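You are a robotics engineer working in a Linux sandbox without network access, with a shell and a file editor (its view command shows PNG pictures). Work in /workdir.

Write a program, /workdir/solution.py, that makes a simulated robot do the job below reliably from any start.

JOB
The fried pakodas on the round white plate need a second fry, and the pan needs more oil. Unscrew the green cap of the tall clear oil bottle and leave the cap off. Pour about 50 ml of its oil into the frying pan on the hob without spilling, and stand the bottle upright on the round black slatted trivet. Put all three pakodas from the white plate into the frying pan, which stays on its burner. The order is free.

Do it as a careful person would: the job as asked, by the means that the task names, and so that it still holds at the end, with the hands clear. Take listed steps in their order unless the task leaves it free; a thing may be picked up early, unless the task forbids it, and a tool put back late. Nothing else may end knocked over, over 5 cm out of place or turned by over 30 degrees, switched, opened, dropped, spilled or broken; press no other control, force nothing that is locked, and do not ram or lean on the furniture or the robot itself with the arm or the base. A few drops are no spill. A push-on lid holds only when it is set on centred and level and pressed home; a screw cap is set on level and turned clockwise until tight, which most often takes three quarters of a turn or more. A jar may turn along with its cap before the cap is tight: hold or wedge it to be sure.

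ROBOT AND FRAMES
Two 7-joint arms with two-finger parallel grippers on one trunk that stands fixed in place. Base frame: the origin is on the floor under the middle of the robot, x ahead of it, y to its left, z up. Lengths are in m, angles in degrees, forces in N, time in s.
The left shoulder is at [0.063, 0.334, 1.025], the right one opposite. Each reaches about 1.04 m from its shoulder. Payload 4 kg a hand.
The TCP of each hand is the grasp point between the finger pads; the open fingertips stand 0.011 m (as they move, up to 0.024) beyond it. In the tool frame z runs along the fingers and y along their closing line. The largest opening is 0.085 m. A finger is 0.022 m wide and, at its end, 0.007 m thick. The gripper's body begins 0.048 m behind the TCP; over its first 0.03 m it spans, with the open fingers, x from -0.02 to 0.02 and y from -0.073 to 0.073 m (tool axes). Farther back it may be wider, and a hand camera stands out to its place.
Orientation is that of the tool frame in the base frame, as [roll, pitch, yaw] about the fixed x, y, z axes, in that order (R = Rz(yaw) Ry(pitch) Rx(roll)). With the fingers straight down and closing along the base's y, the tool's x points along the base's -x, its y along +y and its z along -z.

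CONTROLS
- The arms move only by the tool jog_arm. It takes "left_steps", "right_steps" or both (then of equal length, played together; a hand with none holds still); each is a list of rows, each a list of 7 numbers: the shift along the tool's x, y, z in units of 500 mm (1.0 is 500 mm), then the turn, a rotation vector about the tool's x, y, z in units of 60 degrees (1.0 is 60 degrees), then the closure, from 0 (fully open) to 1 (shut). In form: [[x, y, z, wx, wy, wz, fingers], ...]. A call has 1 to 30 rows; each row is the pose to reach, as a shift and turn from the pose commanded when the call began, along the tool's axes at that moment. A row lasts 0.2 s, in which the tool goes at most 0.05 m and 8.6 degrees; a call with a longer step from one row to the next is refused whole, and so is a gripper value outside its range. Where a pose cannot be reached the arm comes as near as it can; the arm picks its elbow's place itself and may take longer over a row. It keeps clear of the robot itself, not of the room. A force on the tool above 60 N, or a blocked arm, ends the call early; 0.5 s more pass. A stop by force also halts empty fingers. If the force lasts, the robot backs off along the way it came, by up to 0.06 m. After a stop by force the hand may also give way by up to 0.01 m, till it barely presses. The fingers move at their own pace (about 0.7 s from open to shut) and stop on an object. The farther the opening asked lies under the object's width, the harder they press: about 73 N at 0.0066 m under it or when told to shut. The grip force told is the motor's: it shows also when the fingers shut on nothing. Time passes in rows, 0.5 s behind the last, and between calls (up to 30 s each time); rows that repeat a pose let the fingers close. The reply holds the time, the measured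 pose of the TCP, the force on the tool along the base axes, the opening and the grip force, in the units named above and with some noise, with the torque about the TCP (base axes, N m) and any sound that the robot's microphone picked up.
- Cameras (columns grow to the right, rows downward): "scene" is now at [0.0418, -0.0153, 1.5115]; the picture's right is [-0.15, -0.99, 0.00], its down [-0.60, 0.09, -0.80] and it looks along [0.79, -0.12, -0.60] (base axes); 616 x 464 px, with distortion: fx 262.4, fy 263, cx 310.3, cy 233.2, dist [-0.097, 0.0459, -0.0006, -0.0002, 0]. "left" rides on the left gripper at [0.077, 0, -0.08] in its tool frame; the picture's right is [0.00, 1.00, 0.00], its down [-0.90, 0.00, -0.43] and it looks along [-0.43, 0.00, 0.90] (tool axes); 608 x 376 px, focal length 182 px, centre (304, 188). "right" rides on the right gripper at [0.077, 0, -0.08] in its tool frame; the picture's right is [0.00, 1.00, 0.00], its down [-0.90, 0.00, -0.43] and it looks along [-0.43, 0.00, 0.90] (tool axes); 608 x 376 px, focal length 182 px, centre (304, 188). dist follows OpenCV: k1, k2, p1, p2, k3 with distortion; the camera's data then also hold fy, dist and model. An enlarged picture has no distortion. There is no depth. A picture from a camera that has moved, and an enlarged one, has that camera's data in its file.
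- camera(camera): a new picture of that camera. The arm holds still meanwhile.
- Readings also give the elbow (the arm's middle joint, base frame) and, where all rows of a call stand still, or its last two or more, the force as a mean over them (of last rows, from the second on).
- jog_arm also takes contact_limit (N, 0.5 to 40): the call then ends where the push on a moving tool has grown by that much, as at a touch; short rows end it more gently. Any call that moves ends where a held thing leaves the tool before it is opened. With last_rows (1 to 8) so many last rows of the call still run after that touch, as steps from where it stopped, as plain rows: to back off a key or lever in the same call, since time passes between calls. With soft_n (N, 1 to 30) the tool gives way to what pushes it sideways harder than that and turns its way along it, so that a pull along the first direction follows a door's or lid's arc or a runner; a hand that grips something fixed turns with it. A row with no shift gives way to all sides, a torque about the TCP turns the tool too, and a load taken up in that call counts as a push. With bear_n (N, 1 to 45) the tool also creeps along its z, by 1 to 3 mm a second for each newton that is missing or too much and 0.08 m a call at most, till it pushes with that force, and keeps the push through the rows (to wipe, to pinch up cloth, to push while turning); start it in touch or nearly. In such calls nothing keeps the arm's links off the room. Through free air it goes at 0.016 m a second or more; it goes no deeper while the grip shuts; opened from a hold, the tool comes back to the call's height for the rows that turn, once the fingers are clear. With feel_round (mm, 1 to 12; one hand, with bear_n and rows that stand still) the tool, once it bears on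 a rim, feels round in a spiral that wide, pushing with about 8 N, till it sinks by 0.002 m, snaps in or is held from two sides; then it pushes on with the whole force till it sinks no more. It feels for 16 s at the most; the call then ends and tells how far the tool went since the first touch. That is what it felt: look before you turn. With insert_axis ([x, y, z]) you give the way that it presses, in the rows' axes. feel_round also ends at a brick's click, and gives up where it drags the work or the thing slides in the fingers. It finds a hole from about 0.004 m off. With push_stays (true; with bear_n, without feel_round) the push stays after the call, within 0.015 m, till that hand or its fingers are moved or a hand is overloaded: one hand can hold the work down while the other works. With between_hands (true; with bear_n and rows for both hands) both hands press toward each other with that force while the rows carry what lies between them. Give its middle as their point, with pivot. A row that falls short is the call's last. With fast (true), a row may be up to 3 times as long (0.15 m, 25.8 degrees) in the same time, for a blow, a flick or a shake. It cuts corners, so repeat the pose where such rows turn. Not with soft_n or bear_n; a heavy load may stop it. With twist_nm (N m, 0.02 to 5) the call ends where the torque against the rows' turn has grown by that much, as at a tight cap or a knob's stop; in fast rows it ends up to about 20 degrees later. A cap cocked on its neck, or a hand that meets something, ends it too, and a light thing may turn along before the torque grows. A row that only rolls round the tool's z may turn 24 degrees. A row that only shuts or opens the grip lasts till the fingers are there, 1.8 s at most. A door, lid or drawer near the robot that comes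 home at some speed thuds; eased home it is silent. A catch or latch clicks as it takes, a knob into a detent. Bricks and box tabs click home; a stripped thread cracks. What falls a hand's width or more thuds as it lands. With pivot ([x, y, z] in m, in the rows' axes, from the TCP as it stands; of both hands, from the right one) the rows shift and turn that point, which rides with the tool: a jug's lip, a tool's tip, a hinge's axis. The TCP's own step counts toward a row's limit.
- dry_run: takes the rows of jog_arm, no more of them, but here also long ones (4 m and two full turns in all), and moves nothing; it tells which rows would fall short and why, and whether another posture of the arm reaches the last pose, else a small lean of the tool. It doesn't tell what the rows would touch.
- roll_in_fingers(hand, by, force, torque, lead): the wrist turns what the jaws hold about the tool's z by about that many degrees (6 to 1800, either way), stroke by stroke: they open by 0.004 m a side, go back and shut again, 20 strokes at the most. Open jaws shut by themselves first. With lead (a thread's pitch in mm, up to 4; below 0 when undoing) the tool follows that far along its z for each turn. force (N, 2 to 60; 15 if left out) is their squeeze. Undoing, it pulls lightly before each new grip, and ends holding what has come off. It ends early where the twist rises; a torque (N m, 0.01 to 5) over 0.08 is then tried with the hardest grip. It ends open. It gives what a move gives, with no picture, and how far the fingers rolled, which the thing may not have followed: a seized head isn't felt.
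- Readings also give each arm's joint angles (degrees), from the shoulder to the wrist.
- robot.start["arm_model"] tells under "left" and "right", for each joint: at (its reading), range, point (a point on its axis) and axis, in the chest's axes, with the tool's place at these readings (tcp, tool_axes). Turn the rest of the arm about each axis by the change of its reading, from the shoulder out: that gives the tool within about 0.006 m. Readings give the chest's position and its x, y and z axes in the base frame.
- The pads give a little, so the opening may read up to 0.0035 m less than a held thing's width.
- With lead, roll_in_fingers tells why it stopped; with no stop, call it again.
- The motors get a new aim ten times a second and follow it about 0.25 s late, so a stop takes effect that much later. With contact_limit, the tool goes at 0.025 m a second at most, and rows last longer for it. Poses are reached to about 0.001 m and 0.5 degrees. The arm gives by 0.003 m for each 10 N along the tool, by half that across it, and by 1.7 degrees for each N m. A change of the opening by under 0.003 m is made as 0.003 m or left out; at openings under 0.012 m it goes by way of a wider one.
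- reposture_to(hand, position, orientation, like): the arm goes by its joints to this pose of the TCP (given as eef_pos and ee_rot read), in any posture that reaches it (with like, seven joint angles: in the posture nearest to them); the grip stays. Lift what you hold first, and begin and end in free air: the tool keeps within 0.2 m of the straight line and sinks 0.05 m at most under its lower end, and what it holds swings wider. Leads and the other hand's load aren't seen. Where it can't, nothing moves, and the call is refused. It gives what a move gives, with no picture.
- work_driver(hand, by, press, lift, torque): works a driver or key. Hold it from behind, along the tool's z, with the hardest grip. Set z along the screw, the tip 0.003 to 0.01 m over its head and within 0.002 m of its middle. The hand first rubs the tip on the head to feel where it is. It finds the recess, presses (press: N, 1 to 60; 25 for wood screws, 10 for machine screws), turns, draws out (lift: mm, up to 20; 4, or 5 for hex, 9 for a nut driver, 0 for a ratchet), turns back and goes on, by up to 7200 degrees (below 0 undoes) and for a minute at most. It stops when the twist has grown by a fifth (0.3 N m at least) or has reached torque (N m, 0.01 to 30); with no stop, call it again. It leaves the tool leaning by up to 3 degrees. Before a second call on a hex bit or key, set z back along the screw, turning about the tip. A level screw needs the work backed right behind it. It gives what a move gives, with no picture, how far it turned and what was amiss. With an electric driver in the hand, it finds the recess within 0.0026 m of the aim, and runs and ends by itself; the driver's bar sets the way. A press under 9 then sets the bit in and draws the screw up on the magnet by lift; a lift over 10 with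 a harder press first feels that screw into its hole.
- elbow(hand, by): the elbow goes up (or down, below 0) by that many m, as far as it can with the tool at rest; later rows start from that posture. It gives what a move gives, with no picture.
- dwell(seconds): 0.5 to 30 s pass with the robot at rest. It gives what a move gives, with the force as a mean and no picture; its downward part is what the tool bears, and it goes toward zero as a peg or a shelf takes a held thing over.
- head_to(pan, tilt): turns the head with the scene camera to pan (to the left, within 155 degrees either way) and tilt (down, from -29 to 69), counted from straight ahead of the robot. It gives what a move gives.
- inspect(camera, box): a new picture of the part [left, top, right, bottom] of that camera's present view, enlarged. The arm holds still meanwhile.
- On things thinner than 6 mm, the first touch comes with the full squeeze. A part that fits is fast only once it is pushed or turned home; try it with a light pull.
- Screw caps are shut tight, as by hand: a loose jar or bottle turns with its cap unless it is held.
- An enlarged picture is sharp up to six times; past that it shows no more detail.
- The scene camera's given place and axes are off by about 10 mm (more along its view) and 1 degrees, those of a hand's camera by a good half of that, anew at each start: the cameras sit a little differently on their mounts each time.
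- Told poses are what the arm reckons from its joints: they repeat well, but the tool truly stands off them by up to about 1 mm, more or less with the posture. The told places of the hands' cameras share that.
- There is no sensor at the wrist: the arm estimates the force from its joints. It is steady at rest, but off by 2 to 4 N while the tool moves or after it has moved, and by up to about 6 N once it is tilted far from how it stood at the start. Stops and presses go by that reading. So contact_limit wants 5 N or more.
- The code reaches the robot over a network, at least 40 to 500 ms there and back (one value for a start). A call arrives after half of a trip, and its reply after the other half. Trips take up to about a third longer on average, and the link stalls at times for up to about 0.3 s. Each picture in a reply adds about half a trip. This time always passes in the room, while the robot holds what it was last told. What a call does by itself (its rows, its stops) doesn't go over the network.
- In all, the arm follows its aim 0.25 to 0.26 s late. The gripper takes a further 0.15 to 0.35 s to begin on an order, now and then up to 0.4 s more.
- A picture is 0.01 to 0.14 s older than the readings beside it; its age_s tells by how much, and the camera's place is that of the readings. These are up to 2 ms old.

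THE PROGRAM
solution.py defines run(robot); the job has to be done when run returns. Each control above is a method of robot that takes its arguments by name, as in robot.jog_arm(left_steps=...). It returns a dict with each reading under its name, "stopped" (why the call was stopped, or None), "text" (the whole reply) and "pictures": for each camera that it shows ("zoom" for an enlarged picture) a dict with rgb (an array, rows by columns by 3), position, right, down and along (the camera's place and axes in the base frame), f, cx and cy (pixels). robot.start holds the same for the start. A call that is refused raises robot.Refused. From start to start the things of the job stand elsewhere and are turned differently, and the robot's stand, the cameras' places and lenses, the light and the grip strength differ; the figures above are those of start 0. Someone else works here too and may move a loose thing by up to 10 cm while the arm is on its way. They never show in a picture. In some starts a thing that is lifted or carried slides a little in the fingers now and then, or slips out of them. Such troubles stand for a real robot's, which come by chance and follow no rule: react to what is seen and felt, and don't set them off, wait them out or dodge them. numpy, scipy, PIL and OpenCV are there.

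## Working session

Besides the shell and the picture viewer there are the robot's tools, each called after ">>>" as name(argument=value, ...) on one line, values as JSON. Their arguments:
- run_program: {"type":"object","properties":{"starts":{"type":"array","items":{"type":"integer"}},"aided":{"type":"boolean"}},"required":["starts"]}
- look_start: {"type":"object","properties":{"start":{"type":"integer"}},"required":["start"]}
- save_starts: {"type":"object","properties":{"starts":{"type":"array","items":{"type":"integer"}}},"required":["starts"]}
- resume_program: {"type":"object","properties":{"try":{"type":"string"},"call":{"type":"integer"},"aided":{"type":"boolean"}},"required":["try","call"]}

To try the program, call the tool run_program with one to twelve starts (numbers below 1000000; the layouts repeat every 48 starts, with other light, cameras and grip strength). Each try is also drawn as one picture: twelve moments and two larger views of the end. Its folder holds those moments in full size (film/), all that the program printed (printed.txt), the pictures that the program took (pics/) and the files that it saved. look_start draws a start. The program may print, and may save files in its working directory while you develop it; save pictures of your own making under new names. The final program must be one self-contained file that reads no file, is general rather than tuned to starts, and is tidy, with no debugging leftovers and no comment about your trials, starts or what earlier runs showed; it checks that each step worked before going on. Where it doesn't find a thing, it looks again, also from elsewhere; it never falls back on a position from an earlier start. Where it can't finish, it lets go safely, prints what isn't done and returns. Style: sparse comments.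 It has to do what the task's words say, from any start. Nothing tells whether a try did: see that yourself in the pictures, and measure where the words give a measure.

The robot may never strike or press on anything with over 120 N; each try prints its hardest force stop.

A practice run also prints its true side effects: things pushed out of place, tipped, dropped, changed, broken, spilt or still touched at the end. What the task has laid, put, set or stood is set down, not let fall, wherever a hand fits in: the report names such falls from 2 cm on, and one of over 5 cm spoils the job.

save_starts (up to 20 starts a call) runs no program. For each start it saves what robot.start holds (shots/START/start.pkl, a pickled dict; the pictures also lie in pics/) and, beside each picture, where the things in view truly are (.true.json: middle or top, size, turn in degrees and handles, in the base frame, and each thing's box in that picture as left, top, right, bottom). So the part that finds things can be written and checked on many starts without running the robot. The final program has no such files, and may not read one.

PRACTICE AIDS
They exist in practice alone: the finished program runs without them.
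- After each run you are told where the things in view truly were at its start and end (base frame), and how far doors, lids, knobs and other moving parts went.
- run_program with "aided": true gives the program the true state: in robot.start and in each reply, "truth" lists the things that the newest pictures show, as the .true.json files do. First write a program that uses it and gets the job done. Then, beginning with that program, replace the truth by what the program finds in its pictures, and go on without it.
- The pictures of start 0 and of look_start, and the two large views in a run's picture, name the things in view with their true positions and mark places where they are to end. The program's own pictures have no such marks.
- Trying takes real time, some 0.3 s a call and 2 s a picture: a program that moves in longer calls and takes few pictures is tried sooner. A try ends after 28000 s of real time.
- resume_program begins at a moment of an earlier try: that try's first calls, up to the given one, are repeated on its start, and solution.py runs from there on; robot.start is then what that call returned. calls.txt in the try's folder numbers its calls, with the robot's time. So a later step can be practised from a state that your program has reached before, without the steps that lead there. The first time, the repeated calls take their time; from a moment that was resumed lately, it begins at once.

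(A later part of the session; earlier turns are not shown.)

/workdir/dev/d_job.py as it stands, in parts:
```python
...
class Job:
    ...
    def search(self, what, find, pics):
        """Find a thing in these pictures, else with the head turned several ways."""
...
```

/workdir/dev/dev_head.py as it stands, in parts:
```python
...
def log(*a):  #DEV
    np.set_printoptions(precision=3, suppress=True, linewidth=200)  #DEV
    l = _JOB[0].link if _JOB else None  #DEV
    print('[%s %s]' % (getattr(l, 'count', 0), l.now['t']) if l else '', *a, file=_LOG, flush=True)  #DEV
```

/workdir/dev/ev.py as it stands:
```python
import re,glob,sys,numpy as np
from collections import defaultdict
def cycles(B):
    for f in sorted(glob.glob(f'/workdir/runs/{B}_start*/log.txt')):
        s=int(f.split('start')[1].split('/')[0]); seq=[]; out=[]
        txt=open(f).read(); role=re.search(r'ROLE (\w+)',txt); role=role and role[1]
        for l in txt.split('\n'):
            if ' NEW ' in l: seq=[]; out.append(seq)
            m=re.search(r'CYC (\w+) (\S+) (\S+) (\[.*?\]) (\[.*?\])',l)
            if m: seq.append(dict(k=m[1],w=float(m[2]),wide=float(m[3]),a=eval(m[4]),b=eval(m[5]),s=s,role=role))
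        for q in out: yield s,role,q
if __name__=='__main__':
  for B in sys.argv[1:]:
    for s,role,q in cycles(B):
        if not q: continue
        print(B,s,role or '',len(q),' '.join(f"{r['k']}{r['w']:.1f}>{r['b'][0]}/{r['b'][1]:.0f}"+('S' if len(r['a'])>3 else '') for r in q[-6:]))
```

```bash
cd /workdir/dev; python3 - <<'E'
from ev import *
for s,role,q in cycles('022'):
    if role=='cap':
        for r in sorted(q,key=lambda r:r['w']): print(f"{r['k']}{r['w']:.1f} t{r['a'][0]} {r['a'][1]}/{r['a'][2]:.0f}>{r['b'][0]}/{r['b'][1]:.0f}"+('S' if len(r['a'])>3 else ''),end=' | ')
print('\n')
for f in sorted(glob.glob('/workdir/runs/020_start*/log.txt')):
    rows=[]
    for l in open(f):
        m=re.search(r'CAP (\S+) (\S+) (\d) (\d) (\[.*?\]) (\[.*?\]) (\[.*?\])',l)
        if m: rows.append((round(float(m[1]),1),m[3],m[4],eval(m[5]),eval(m[6]),eval(m[7])))
    if rows:
        print(f[-20:],len(rows))
        print(' | '.join(f"{w}{'m' if mv=='1' else 's'}{n} t{a[0]} {a[1]}/{a[2]:.0f}>{b[0]}/{b[1]:.0f}>{c[1]:.0f}"+('S' if len(a)>3 else '') for w,mv,n,a,b,c in sorted(rows) if w<37.0))
E
```

```text
B32.5 t1.8 36.0/18>36.0/18 | A32.6 t1.2 36.0/18>36.0/17 | A32.6 t1.3 36.0/17>36.0/17 | B32.6 t1.9 36.0/17>36.0/17 | A32.7 t1.3 36.0/18>36.0/17 | A32.7 t1.3 36.0/19>36.0/18 | B32.7 t1.9 36.0/18>36.0/18 | B32.7 t1.7 36.0/18>36.0/18 | A32.8 t1.2 36.0/18>36.0/18 | A32.8 t1.3 36.0/17>36.0/18 | B32.8 t1.9 36.0/17>36.0/18 | B32.8 t1.8 36.0/17>36.0/17 | B32.8 t2.0 36.0/18>36.0/18 | B32.8 t1.9 36.0/17>36.0/17 | A32.9 t1.2 36.0/18>36.0/18 | B32.9 t2.0 36.0/17>36.0/17 | A32.9 t1.3 36.0/17>36.0/17 | B32.9 t1.9 36.0/18>36.0/17 | A32.9 t1.4 36.0/17>36.0/18 | B32.9 t1.8 36.0/18>36.0/18 | B33.0 t1.9 36.0/17>36.0/18 | B33.0 t1.9 36.0/16>36.0/16 | A33.0 t1.1 36.0/18>36.0/18 | B33.1 t1.7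 36.0/17>36.0/18 | A33.1 t1.3 36.0/18>36.0/18 | B33.1 t1.8 36.0/12>36.0/12 | B33.1 t1.8 36.0/12>36.0/12 | A33.3 t1.1 36.0/12>36.0/12 | B33.3 t1.9 36.0/10>36.0/10 | A33.3 t1.1 36.0/12>36.0/12 | B33.4 t1.8 36.0/11>36.0/11 | B33.4 t1.9 36.0/10>36.0/10 | B33.4 t1.9 36.0/10>36.0/10 | B33.4 t1.8 36.0/12>36.0/12 | A33.4 t1.1 36.0/12>36.0/12 | B33.4 t1.8 36.0/11>36.0/12 | B33.4 t1.7 36.0/12>36.0/12 | A33.5 t1.5 36.0/11>36.0/11 | B33.5 t1.9 36.0/12>36.0/12 | A33.5 t1.2 36.0/13>36.0/13 | A33.6 t1.1 36.0/10>36.0/10 | A33.6 t1.3 36.0/12>36.0/12 | B33.6 t1.8 36.0/13>36.0/13 | B33.6 t2.3 36.0/11>36.0/12 | A33.6 t1.1 36.0/9>36.0/10 | A33.6 t1.1 36.0/12>36.0/11 | A33.7 t1.2 36.0/13>36.0/12 | B33.7 t1.9 36.0/13>36.0/12 | B33.8 t1.9 36.0/10>36.0/10 | A33.8 t1.3 36.0/10>36.0/10 | A33.9 t1.1 36.0/8>36.0/8 | A33.9 t1.3 36.0/8>36.0/7 | A33.9 t2.3 36.0/12>36.0/13 | B33.9 t1.8 36.0/10>36.0/11 | B34.0 t2.4 36.0/12>36.0/13 | B34.0 t2.1 36.0/12>36.0/13 | B34.0 t1.7 36.0/8>36.0/8 | B34.2 t1.8 36.0/6>36.0/7 | B34.3 t2.6 36.0/8>36.0/7 | B34.3 t2.1 36.0/7>36.0/7 | A34.3 t1.2 36.0/7>36.0/7 | A34.4 t1.3 36.0/8>36.0/8 | A34.4 t1.3 36.0/7>36.0/7 | A34.4 t1.3 36.0/7>36.0/8 | A34.5 t1.2 36.0/8>36.0/8 | A34.5 t1.3 36.0/8>36.0/8 | A34.5 t1.3 36.0/6>36.0/7 | B34.6 t1.9 36.0/7>36.0/7 | A34.7 t1.3 36.0/7>36.0/7 | B34.7 t1.8 36.0/7>36.0/7 | B34.7 t1.9 36.0/8>36.0/7 | B34.7 t1.7 36.0/7>36.0/8 | B34.7 t2.1 36.0/7>36.0/7 | A34.7 t1.2 36.0/5>36.0/5 | A34.7 t2.2 36.0/58>36.0/59 | B34.8 t1.9 36.0/7>36.0/7 | B34.8 t1.9 36.0/5>36.0/5 | B34.9 t1.7 36.0/3>36.0/3 | A34.9 t1.0 36.0/3>36.0/2 | B34.9 t1.7 36.0/3>36.0/2 | A35.0 t1.2 36.0/3>36.0/3 | B35.1 t1.9 36.0/2>36.0/2 | B35.1 t1.9 36.0/3>36.0/2 | B35.1 t1.7 36.0/2>36.0/2 | A35.1 t1.2 36.0/3>36.0/2 | A35.1 t1.3 36.0/2>36.0/2 | A35.1 t1.2 36.0/2>36.0/2 | B35.1 t1.9 36.0/2>36.0/2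 | A35.2 t1.3 36.0/2>36.0/2 | A35.2 t1.3 36.0/1>36.0/1 | A35.2 t1.3 36.0/3>36.0/2 | B35.2 t1.9 36.0/2>36.0/2 | 

s/020_start1/log.txt 64
35.2s1 t1.5 36.4/4>36.4/4>4 | 35.3s2 t1.3 36.4/5>36.4/5>5 | 35.3s3 t1.6 36.4/6>36.4/5>5 | 35.3m2 t1.4 36.4/4>36.4/4>4 | 35.4s4 t1.8 36.4/4>36.4/5>5 | 35.5m3 t1.6 36.4/6>36.4/6>5 | 35.5m3 t1.6 36.4/6>36.4/6>5 | 35.9s1 t0.9 36.4/0>36.4/1>0 | 35.9s4 t1.7 36.4/1>36.4/1>1 | 36.0s1 t1.2 36.4/0>36.4/0>0 | 36.2s1 t1.2 36.4/0>36.4/0>0 | 36.2m5 t2.0 36.4/0>36.4/1>0 | 36.3s1 t1.2 36.4/1>36.4/2>1 | 36.4s1 t1.0 36.4/1>36.4/2>1 | 36.4s4 t1.7 36.4/0>36.4/0>0 | 36.4m2 t1.1 36.4/1>36.4/1>1 | 36.5m5 t2.0 36.4/1>36.4/1>1 | 36.6s1 t1.2 36.4/0>36.4/0>0 | 36.6m6 t2.2 36.4/0>36.4/0>0 | 36.7s1 t1.1 36.4/0>36.4/0>0 | 36.7s4 t1.8 37.2/0>37.2/0>0
/020_start15/log.txt 51
35.2m2 t1.7 36.4/4>36.4/5>5 | 35.3s3 t1.7 36.4/5>36.4/4>5 | 35.4s1 t1.4 36.4/5>36.4/5>4 | 35.5s2 t1.6 36.4/6>36.4/6>6 | 35.6s4 t2.1 36.4/2>36.4/2>1 | 35.6m4 t2.1 36.4/1>36.4/1>1 | 35.6m4 t2.1 36.4/5>36.4/5>6 | 35.7m2 t1.6 36.4/2>36.4/1>1 | 35.7m2 t1.7 36.4/4>36.4/5>5 | 35.7m4 t2.1 36.4/1>36.4/1>1 | 35.8s4 t1.8 36.4/5>36.4/5>5 | 35.9s1 t1.4 36.4/1>36.4/1>1 | 35.9s2 t1.7 36.4/0>36.4/0>0 | 36.0s2 t1.6 36.4/1>36.4/1>0 | 36.1m3 t1.8 36.4/0>36.4/0>0 | 36.5s1 t1.5 36.4/1>36.4/0>0 | 36.5m2 t1.6 36.4/0>36.4/0>0 | 36.5m3 t1.7 36.4/2>36.4/1>0 | 36.6s1 t1.5 36.4/1>36.4/0>0 | 36.7m2 t1.7 36.4/0>36.4/0>0 | 36.9s2 t1.8 37.6/0>37.6/0>0 | 36.9s3 t1.7 37.2/0>37.2/0>0
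/020_start24/log.txt 61
35.3s4 t1.8 36.4/5>36.4/5>5 | 35.4m3 t1.6 36.4/5>36.4/5>6 | 35.7s3 t1.6 36.4/2>36.4/1>1 | 35.7s4 t1.8 36.4/5>36.4/5>4 | 35.7m3 t2.0 36.4/5>36.4/5>5 | 35.7m5 t2.0 36.4/4>36.4/5>5 | 35.7m6 t2.6 36.4/2>36.4/2>1 | 35.9s1 t1.2 36.4/0>36.4/0>1 | 36.0s1 t1.2 36.4/0>36.4/0>1 | 36.0s4 t1.6 36.4/1>36.4/1>1 | 36.0m2 t1.4 36.4/0>36.4/0>0 | 36.1s1 t1.2 36.4/0>36.4/0>0 | 36.1m5 t2.0 36.4/2>36.4/1>1 | 36.1m5 t2.2 36.4/0>36.4/0>0 | 36.2m6 t2.1 36.4/2>36.4/1>1 | 36.5s2 t1.4 36.4/1>36.4/0>1 | 36.5s3 t1.6 36.4/0>36.4/0>0 | 36.7s1 t1.1 36.4/0>36.4/0>0 | 36.7s2 t1.2 37.1/0>37.1/0>0 | 36.9s3 t1.6 37.1/0>37.1/0>0 | 36.9s3 t1.6 37.1/0>37.1/0>0 | 36.9m2 t1.3 37.1/0>37.1/0>0 | 36.9m3 t1.6 37.1/0>37.1/0>0 | 36.9m4 t1.7 37.1/0>37.1/0>0
```

```bash
cd /workdir/dev; python3 - <<'E'
from ev import *
from collections import Counter
for B in ('021','022','023'):
    n=Counter(); e=Counter(); ps=Counter(); pe=Counter(); lines=[]
    for s,role,q in cycles(B):
        if role=='cap': continue
        ref=None
        for i,r in enumerate(q):
            est=r['b'][0]+r['b'][1]/8
            touch=r['b'][1]>1.2
            if ref is None:
                ref=28.7
            ev=len(r['a'])>3 or (i+1<len(q) and False)
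            exp=ref-r['w']
            crushed= est<ref-1.8 and exp>1.0
            if exp>1.0:
                n[r['k']]+=1; ps[s]+=1
            if ev or crushed:
                e[r['k']]+=1; pe[s]+=1; lines.append(f"{s}:{r['k']}{r['w']:.1f} t{r['a'][0]} {r['a'][1]}/{r['a'][2]:.0f}>{r['b'][0]}/{r['b'][1]:.0f}{'S' if ev else ''} ref{ref:.1f} i{i}")
                break
            if touch: ref=0.5*ref+0.5*est
    print(B,{k:f'{e[k]}/{n[k]}' for k in n},{k:f'{pe[k]}/{ps[k]}' for k in ps}); print(' | '.join(lines))
E
```

```text
021 {'A': '10/61', 'C': '12/54', 'B': '15/52'} {1: '3/28', 10: '3/6', 15: '3/5', 18: '4/15', 21: '3/22', 24: '3/6', 3: '3/23', 33: '3/12', 36: '4/10', 43: '2/15', 5: '3/18', 6: '3/7'}
1:B27.5 t1.9 27.6/0>27.6/0S ref28.9 i3 | 1:B26.1 t1.5 25.5/1>25.5/0 ref28.1 i7 | 1:A26.4 t1.8 35.6/2>26.8/10S ref27.8 i25 | 10:C24.9 t2.4 25.9/7>25.9/6S ref28.7 i0 | 10:B27.3 t2.0 27.8/0>27.8/0S ref29.1 i3 | 10:C27.1 t2.0 27.8/0>27.8/0S ref28.7 i0 | 15:B24.9 t2.4 28.8/0>25.2/0S ref28.7 i0 | 15:C26.0 t2.4 26.4/1>26.4/0S ref28.2 i3 | 15:A25.9 t1.4 24.0/44>26.0/0 ref28.7 i0 | 18:B26.3 t2.4 26.4/0>26.4/0S ref28.2 i2 | 18:C25.9 t1.9 26.4/0>26.4/0S ref27.9 i5 | 18:C26.4 t1.6 26.4/0>26.4/0 ref31.2 i2 | 18:B27.3 t2.1 27.9/0>27.9/0S ref28.9 i4 | 21:B25.1 t2.1 25.2/0>25.2/0S ref28.0 i3 | 21:B24.7 t2.0 24.5/0>24.5/0S ref29.0 i11 | 21:A26.0 t2.1 26.5/0>26.5/0S ref28.0 i5 | 24:C26.5 t2.8 26.9/0>26.9/0S ref28.8 i1 | 24:B26.0 t2.2 25.9/0>25.9/0S ref28.3 i1 | 24:B25.0 t2.3 25.5/0>25.5/0S ref28.7 i1 | 3:B26.0 t2.1 36.0/1>26.4/0S ref29.4 i5 | 3:C25.2 t2.1 25.2/0>25.2/0S ref27.8 i19 | 3:A25.9 t1.3 26.0/0>26.0/0 ref27.9 i5 | 33:A27.3 t1.3 28.4/18>27.5/0 ref30.5 i6 | 33:B26.1 t1.9 26.5/1>26.5/1S ref27.9 i3 | 33:A24.9 t1.4 22.7/50>25.7/1 ref28.7 i0 | 36:A27.3 t1.9 27.9/0>27.9/0S ref28.0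 i2 | 36:B27.2 t2.1 36.5/0>27.2/0S ref28.7 i0 | 36:C26.1 t2.2 26.4/0>26.4/0S ref27.9 i3 | 36:C25.2 t1.8 25.6/0>25.6/0 ref28.7 i3 | 43:A26.3 t1.2 27.3/28>26.4/2 ref29.3 i4 | 43:C25.1 t2.6 26.7/8>26.7/7S ref27.9 i11 | 5:B27.2 t2.1 27.1/0>27.1/0S ref28.9 i3 | 5:A25.1 t2.3 27.1/8>31.9/1S ref27.9 i5 | 5:A25.2 t2.0 25.6/0>25.2/0S ref27.1 i17 | 6:C27.1 t2.4 25.2/1>25.2/0 ref28.7 i0 | 6:B26.3 t2.3 26.8/0>26.5/0S ref28.0 i3 | 6:C24.8 t2.5 26.5/18>26.8/6S ref28.4 i1
022 {'T': '1/15', 'B': '4/18', 'soft': '5/10', 'back2': '1/13', 'high': '1/5', 'back1': '0/3', 'lim': '3/8', 'ramp': '0/2'} {1: '1/15', 10: '3/18', 15: '3/11', 21: '3/11', 3: '2/14', 5: '2/2', 6: '1/3'}
1:T27.6 t1.5 28.9/4>28.9/4S ref29.6 i14 | 10:high27.3 t2.1 27.8/0>27.8/0S ref29.5 i10 | 10:soft25.9 t2.4 26.3/0>26.3/0S ref28.2 i4 | 10:B25.4 t2.6 25.5/0>25.5/0S ref28.3 i1 | 15:lim26.5 t2.3 27.2/0>27.2/0S ref28.9 i1 | 15:lim26.3 t2.2 26.4/0>26.4/0S ref28.7 i0 | 15:lim25.0 t2.5 25.6/1>25.6/0S ref27.0 i7 | 21:B26.6 t3.0 25.5/0>25.5/0S ref29.0 i6 | 21:B25.5 t2.4 25.8/0>25.8/0 ref28.7 i0 | 21:B26.0 t2.1 25.8/0>25.8/0S ref28.2 i2 | 3:soft27.1 t2.4 26.8/0>26.8/0S ref29.3 i5 | 3:soft25.0 t2.4 25.2/0>25.2/0S ref27.7 i7 | 5:soft26.2 t2.4 26.8/0>26.8/0S ref28.7 i0 | 5:soft26.1 t2.3 26.4/0>26.4/0S ref28.7 i0 | 6:back225.4 t3.3 25.5/0>26.0/1 ref28.9 i2
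023 {'K1': '7/84', 'K2': '6/32', 'K3': '1/51', 'K5': '0/30', 'K8': '2/64'} {1: '2/28', 10: '3/12', 15: '0/15', 18: '3/21', 21: '0/15', 24: '1/36', 3: '0/23', 33: '3/20', 36: '1/13', 43: '2/35', 5: '0/15', 6: '1/28'}
1:K125.3 t2.2 26.5/0>26.5/0 ref29.0 i1 | 1:K124.8 t1.9 24.7/1>24.7/1 ref28.1 i3 | 10:K225.5 t2.4 27.4/3>26.6/7S ref29.4 i9 | 10:K225.6 t2.2 25.5/0>25.5/0S ref28.7 i0 | 10:K225.1 t2.3 24.4/0>24.8/0S ref28.7 i0 | 18:K124.9 t2.3 26.4/0>26.4/0 ref28.4 i9 | 18:K125.1 t1.7 25.3/0>25.3/0 ref28.7 i1 | 18:K124.9 t1.8 24.3/0>24.3/0 ref27.6 i8 | 24:K824.8 t2.3 27.3/0>27.3/0 ref29.2 i9 | 33:K225.5 t2.3 27.5/13>27.3/8S ref29.0 i9 | 33:K224.8 t2.1 26.7/14>25.9/8S ref28.2 i4 | 33:K224.8 t2.4 25.1/0>25.1/0S ref27.7 i4 | 36:K325.5 t2.5 28.3/6>29.3/1 ref33.8 i2 | 43:K125.4 t1.7 26.4/1>26.4/1 ref28.9 i2 | 43:K124.9 t1.9 24.9/0>24.9/0 ref27.5 i19 | 6:K825.3 t2.1 27.3/0>27.3/0 ref29.3 i7
```

```bash
cd /workdir/runs; grep -h "AIR" 020_start*/log.txt | sed -E 's/\[[0-9]+ [0-9.]+\] AIR //' | sort -n | cut -c1-80; grep -h SHUT 028*/log.txt | cut -d' ' -f4- | tr '\n' ';'; ls -d 028*
```

```text
-7.0 40.4 0 2 [1.5, 33.2, 0.1] [33.2, 0.0] [33.2, 0.1]
-7.0 40.4 0 3 [1.5, 33.2, 0.0] [33.2, 0.0] [33.2, 0.0]
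-5.0 40.4 1 5 [1.9, 35.2, 0.1] [35.2, 0.0] [35.2, 0.0]
-5.0 40.4 1 5 [2.1, 35.2, 0.1] [35.2, 0.0] [35.2, 0.1]
-3.6 40.4 0 1 [1.4, 36.4, 0.0] [36.4, 0.1] [36.4, 0.0]
-3.6 40.4 0 1 [1.4, 36.4, 0.1] [36.4, 0.1] [36.4, 0.1]
-3.6 40.4 0 2 [1.1, 36.4, 0.1] [36.4, 0.2] [36.4, 0.1]
-3.6 40.4 1 2 [1.6, 36.4, 0.1] [36.4, 0.1] [36.4, 0.2]
-3.6 40.4 1 3 [1.3, 36.4, 0.0] [36.4, 0.0] [36.4, 0.0]
-3.6 40.4 1 3 [1.3, 36.4, 0.0] [36.4, 0.0] [36.4, 0.0]
-3.2 40.4 0 2 [1.1, 37.2, 0.0] [37.2, 0.0] [37.2, 0.0]
-3.2 40.4 0 3 [1.3, 37.2, 0.1] [37.2, 0.0] [37.2, 0.2]
-3.2 40.4 1 4 [1.5, 37.2, 0.0] [37.2, 0.0] [37.2, 0.1]
-3.2 40.4 1 4 [1.5, 37.2, 0.0] [37.2, 0.1] [37.2, 0.0]
-2.8 40.4 0 1 [1.4, 37.2, 0.0] [37.2, 0.1] [37.2, 0.1]
-2.8 40.4 0 1 [1.4, 37.2, 0.1] [37.2, 0.0] [37.2, 0.1]
-2.8 40.4 0 3 [1.3, 37.2, 0.1] [37.2, 0.0] [37.2, 0.1]
-2.8 40.4 1 4 [1.5, 37.2, 0.0] [37.2, 0.0] [37.2, 0.1]
-2.2 40.4 0 1 [1.4, 37.2, 0.0] [37.2, 0.0] [37.2, 0.1]
-2.2 40.4 0 1 [1.4, 37.2, 0.1] [37.2, 0.1] [37.2, 0.1]
-2.2 40.4 0 2 [1.1, 37.2, 0.1] [37.2, 0.1] [37.2, 0.0]
-2.2 40.4 0 3 [1.3, 37.2, 0.1] [37.2, 0.1] [37.2, 0.0]
-2.2 40.4 1 2 [1.1, 37.2, 0.1] [37.2, 0.0] [37.2, 0.1]
-2.2 40.4 1 5 [1.7, 37.2, 0.0] [37.2, 0.1] [37.2, 0.1]
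-2.2 40.4 1 5 [1.7, 37.2, 0.1] [37.2, 0.2] [37.2, 0.1]
-1.7 40.4 0 2 [1.6, 37.2, 0.0] [37.2, 0.1] [37.2, 0.0]
-1.7 40.4 0 2 [1.7, 37.2, 0.0] [37.2, 0.0] [37.2, 0.0]
-1.7 40.4 1 4 [1.6, 37.2, 0.2] [37.2, 0.1] [37.2, 0.0]
-1.4 40.4 0 1 [0.9, 40.4, 0.0] [40.4, 0.1] [40.4, 0.0]
-1.4 40.4 0 1 [0.9, 40.4, 0.1] [40.4, 0.1] [40.4, 0.0]
-1.4 40.4 0 1 [1.0, 40.4, 0.0] [40.4, 0.1] [40.4, 0.1]
-1.4 40.4 0 2 [1.1, 40.4, 0.0] [40.4, 0.0] [40.4, 0.1]
-1.4 40.4 0 3 [1.3, 40.4, 0.0] [40.4, 0.1] [40.4, 0.0]
-1.4 40.4 0 3 [1.3, 40.4, 0.0] [40.4, 0.1] [40.4, 0.1]
-1.0 40.4 0 3 [1.3, 40.4, 0.0] [40.4, 0.1] [40.4, 0.1]
-0.5 40.4 0 1 [0.9, 40.4, 0.0] [40.4, 0.1] [40.4, 0.0]
-0.5 40.4 0 1 [1.0, 40.4, 0.0] [40.4, 0.1] [40.4, 0.0]
1.0 40.4 0 1 [0.9, 40.4, 0.1] [40.4, 0.0] [40.4, 0.0]
1.0 40.4 1 4 [1.5, 40.4, 0.0] [40.4, 0.1] [40.4, 0.2]
1.0 40.4 1 5 [1.7, 40.4, 0.0] [40.4, 0.0] [40.4, 0.1]
2.0 40.4 1 2 [1.2, 40.4, 0.1] [40.4, 0.1] [40.4, 0.1]
2.0 40.4 1 3 [1.3, 40.4, 0.0] [40.4, 0.0] [40.4, 0.0]
2.0 40.4 1 3 [1.4, 40.4, 0.1] [40.4, 0.1] [40.4, 0.2]
2.8 40.4 0 1 [1.4, 43.2, 0.0] [43.2, 0.1] [43.2, 0.0]
2.8 40.4 0 1 [1.5, 43.2, 0.1] [43.2, 0.0] [43.2, 0.1]
2.8 40.4 0 2 [1.6, 43.2, 0.0] [43.2, 0.1] [43.2, 0.0]
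2.8 40.4 1 4 [1.5, 43.2, 0.0] [43.2, 0.0] [43.2, 0.0]
3.2 40.4 0 2 [1.7, 43.2, 0.0] [43.2, 0.0] [43.2, 0.1]
3.2 40.4 1 5 [1.8, 43.2, 0.1] [43.2, 0.1] [43.2, 0.1]
[1.5, 0.0, 63.0] 0.0 62.8;[1.4, 0.0, 57.8] 0.0 57.9;[1.6, 0.0, 54.4] 0.0 53.3;[1.6, 0.0, 45.3] 0.0 46.4;[1.6, 0.0, 51.9] 0.0 52.1;[1.6, 0.0, 59.2] 0.0 58.8;[1.4, 0.0, 66.0] 0.0 64.9;[2.3, 0.0, 56.1] 0.0 56.2;[1.6, 0.0, 52.5] 0.0 53.0;[1.6, 0.0, 52.5] 0.0 52.3;[1.6, 0.0, 52.5] 0.0 53.2;[1.8, 0.0, 63.2] 0.0 63.2;028_start100
028_start102
028_start103
028_start111
028_start15
028_start21
028_start3
028_start33
028_start5
028_start55
028_start63
028_start69
```

```bash
cd /workdir; ls; ls dev; ls runs | tail -30; wc -l dev/*.py
```

```text
__pycache__
crop.py
dev
mont.py
pics
runs
shots
solution.py
start0
tab.py
a_geo.py
b_see.py
c_arm.py
cyc.py
cyc2.py
cyc3.py
d_job.py
data.py
dev_head.py
e10.py
e11.py
e12.py
e13.py
e14.py
e15.py
e16.py
e17.py
e18.py
e19.py
e9.py
ev.py
griplog.sh
lib.py
mk.sh
mock.py
mock_extra.py
old
p0.py
p1.py
p2.py
p3.py
p4.py
p5.py
p6.py
p7.py
p8.py
t5.py
t6.py
t7.py
t8.py
t9.py
028_start15
028_start21
028_start3
028_start33
028_start5
028_start55
028_start63
028_start69
029_start102
029_start103
029_start111
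029_start15
029_start21
029_start3
029_start33
029_start5
029_start63
029_start69
030_start1
030_start103
030_start15
030_start18
030_start21
030_start3
030_start33
030_start36
030_start5
030_start6
030_start63
030_start69
   154 dev/a_geo.py
   336 dev/b_see.py
   152 dev/c_arm.py
    15 dev/cyc.py
    14 dev/cyc2.py
    14 dev/cyc3.py
   664 dev/d_job.py
    19 dev/data.py
     6 dev/dev_head.py
    19 dev/e10.py
    44 dev/e11.py
    48 dev/e12.py
   107 dev/e13.py
    55 dev/e14.py
    60 dev/e15.py
    48 dev/e16.py
    50 dev/e17.py
    44 dev/e18.py
    56 dev/e19.py
    24 dev/e9.py
    16 dev/ev.py
     7 dev/lib.py
   145 dev/mock.py
    24 dev/mock_extra.py
    29 dev/p0.py
    36 dev/p1.py
    15 dev/p2.py
    20 dev/p3.py
    50 dev/p4.py
    20 dev/p5.py
    31 dev/p6.py
     8 dev/p7.py
    30 dev/p8.py
    17 dev/t5.py
     6 dev/t6.py
     9 dev/t7.py
    35 dev/t8.py
     6 dev/t9.py
  2433 total
```

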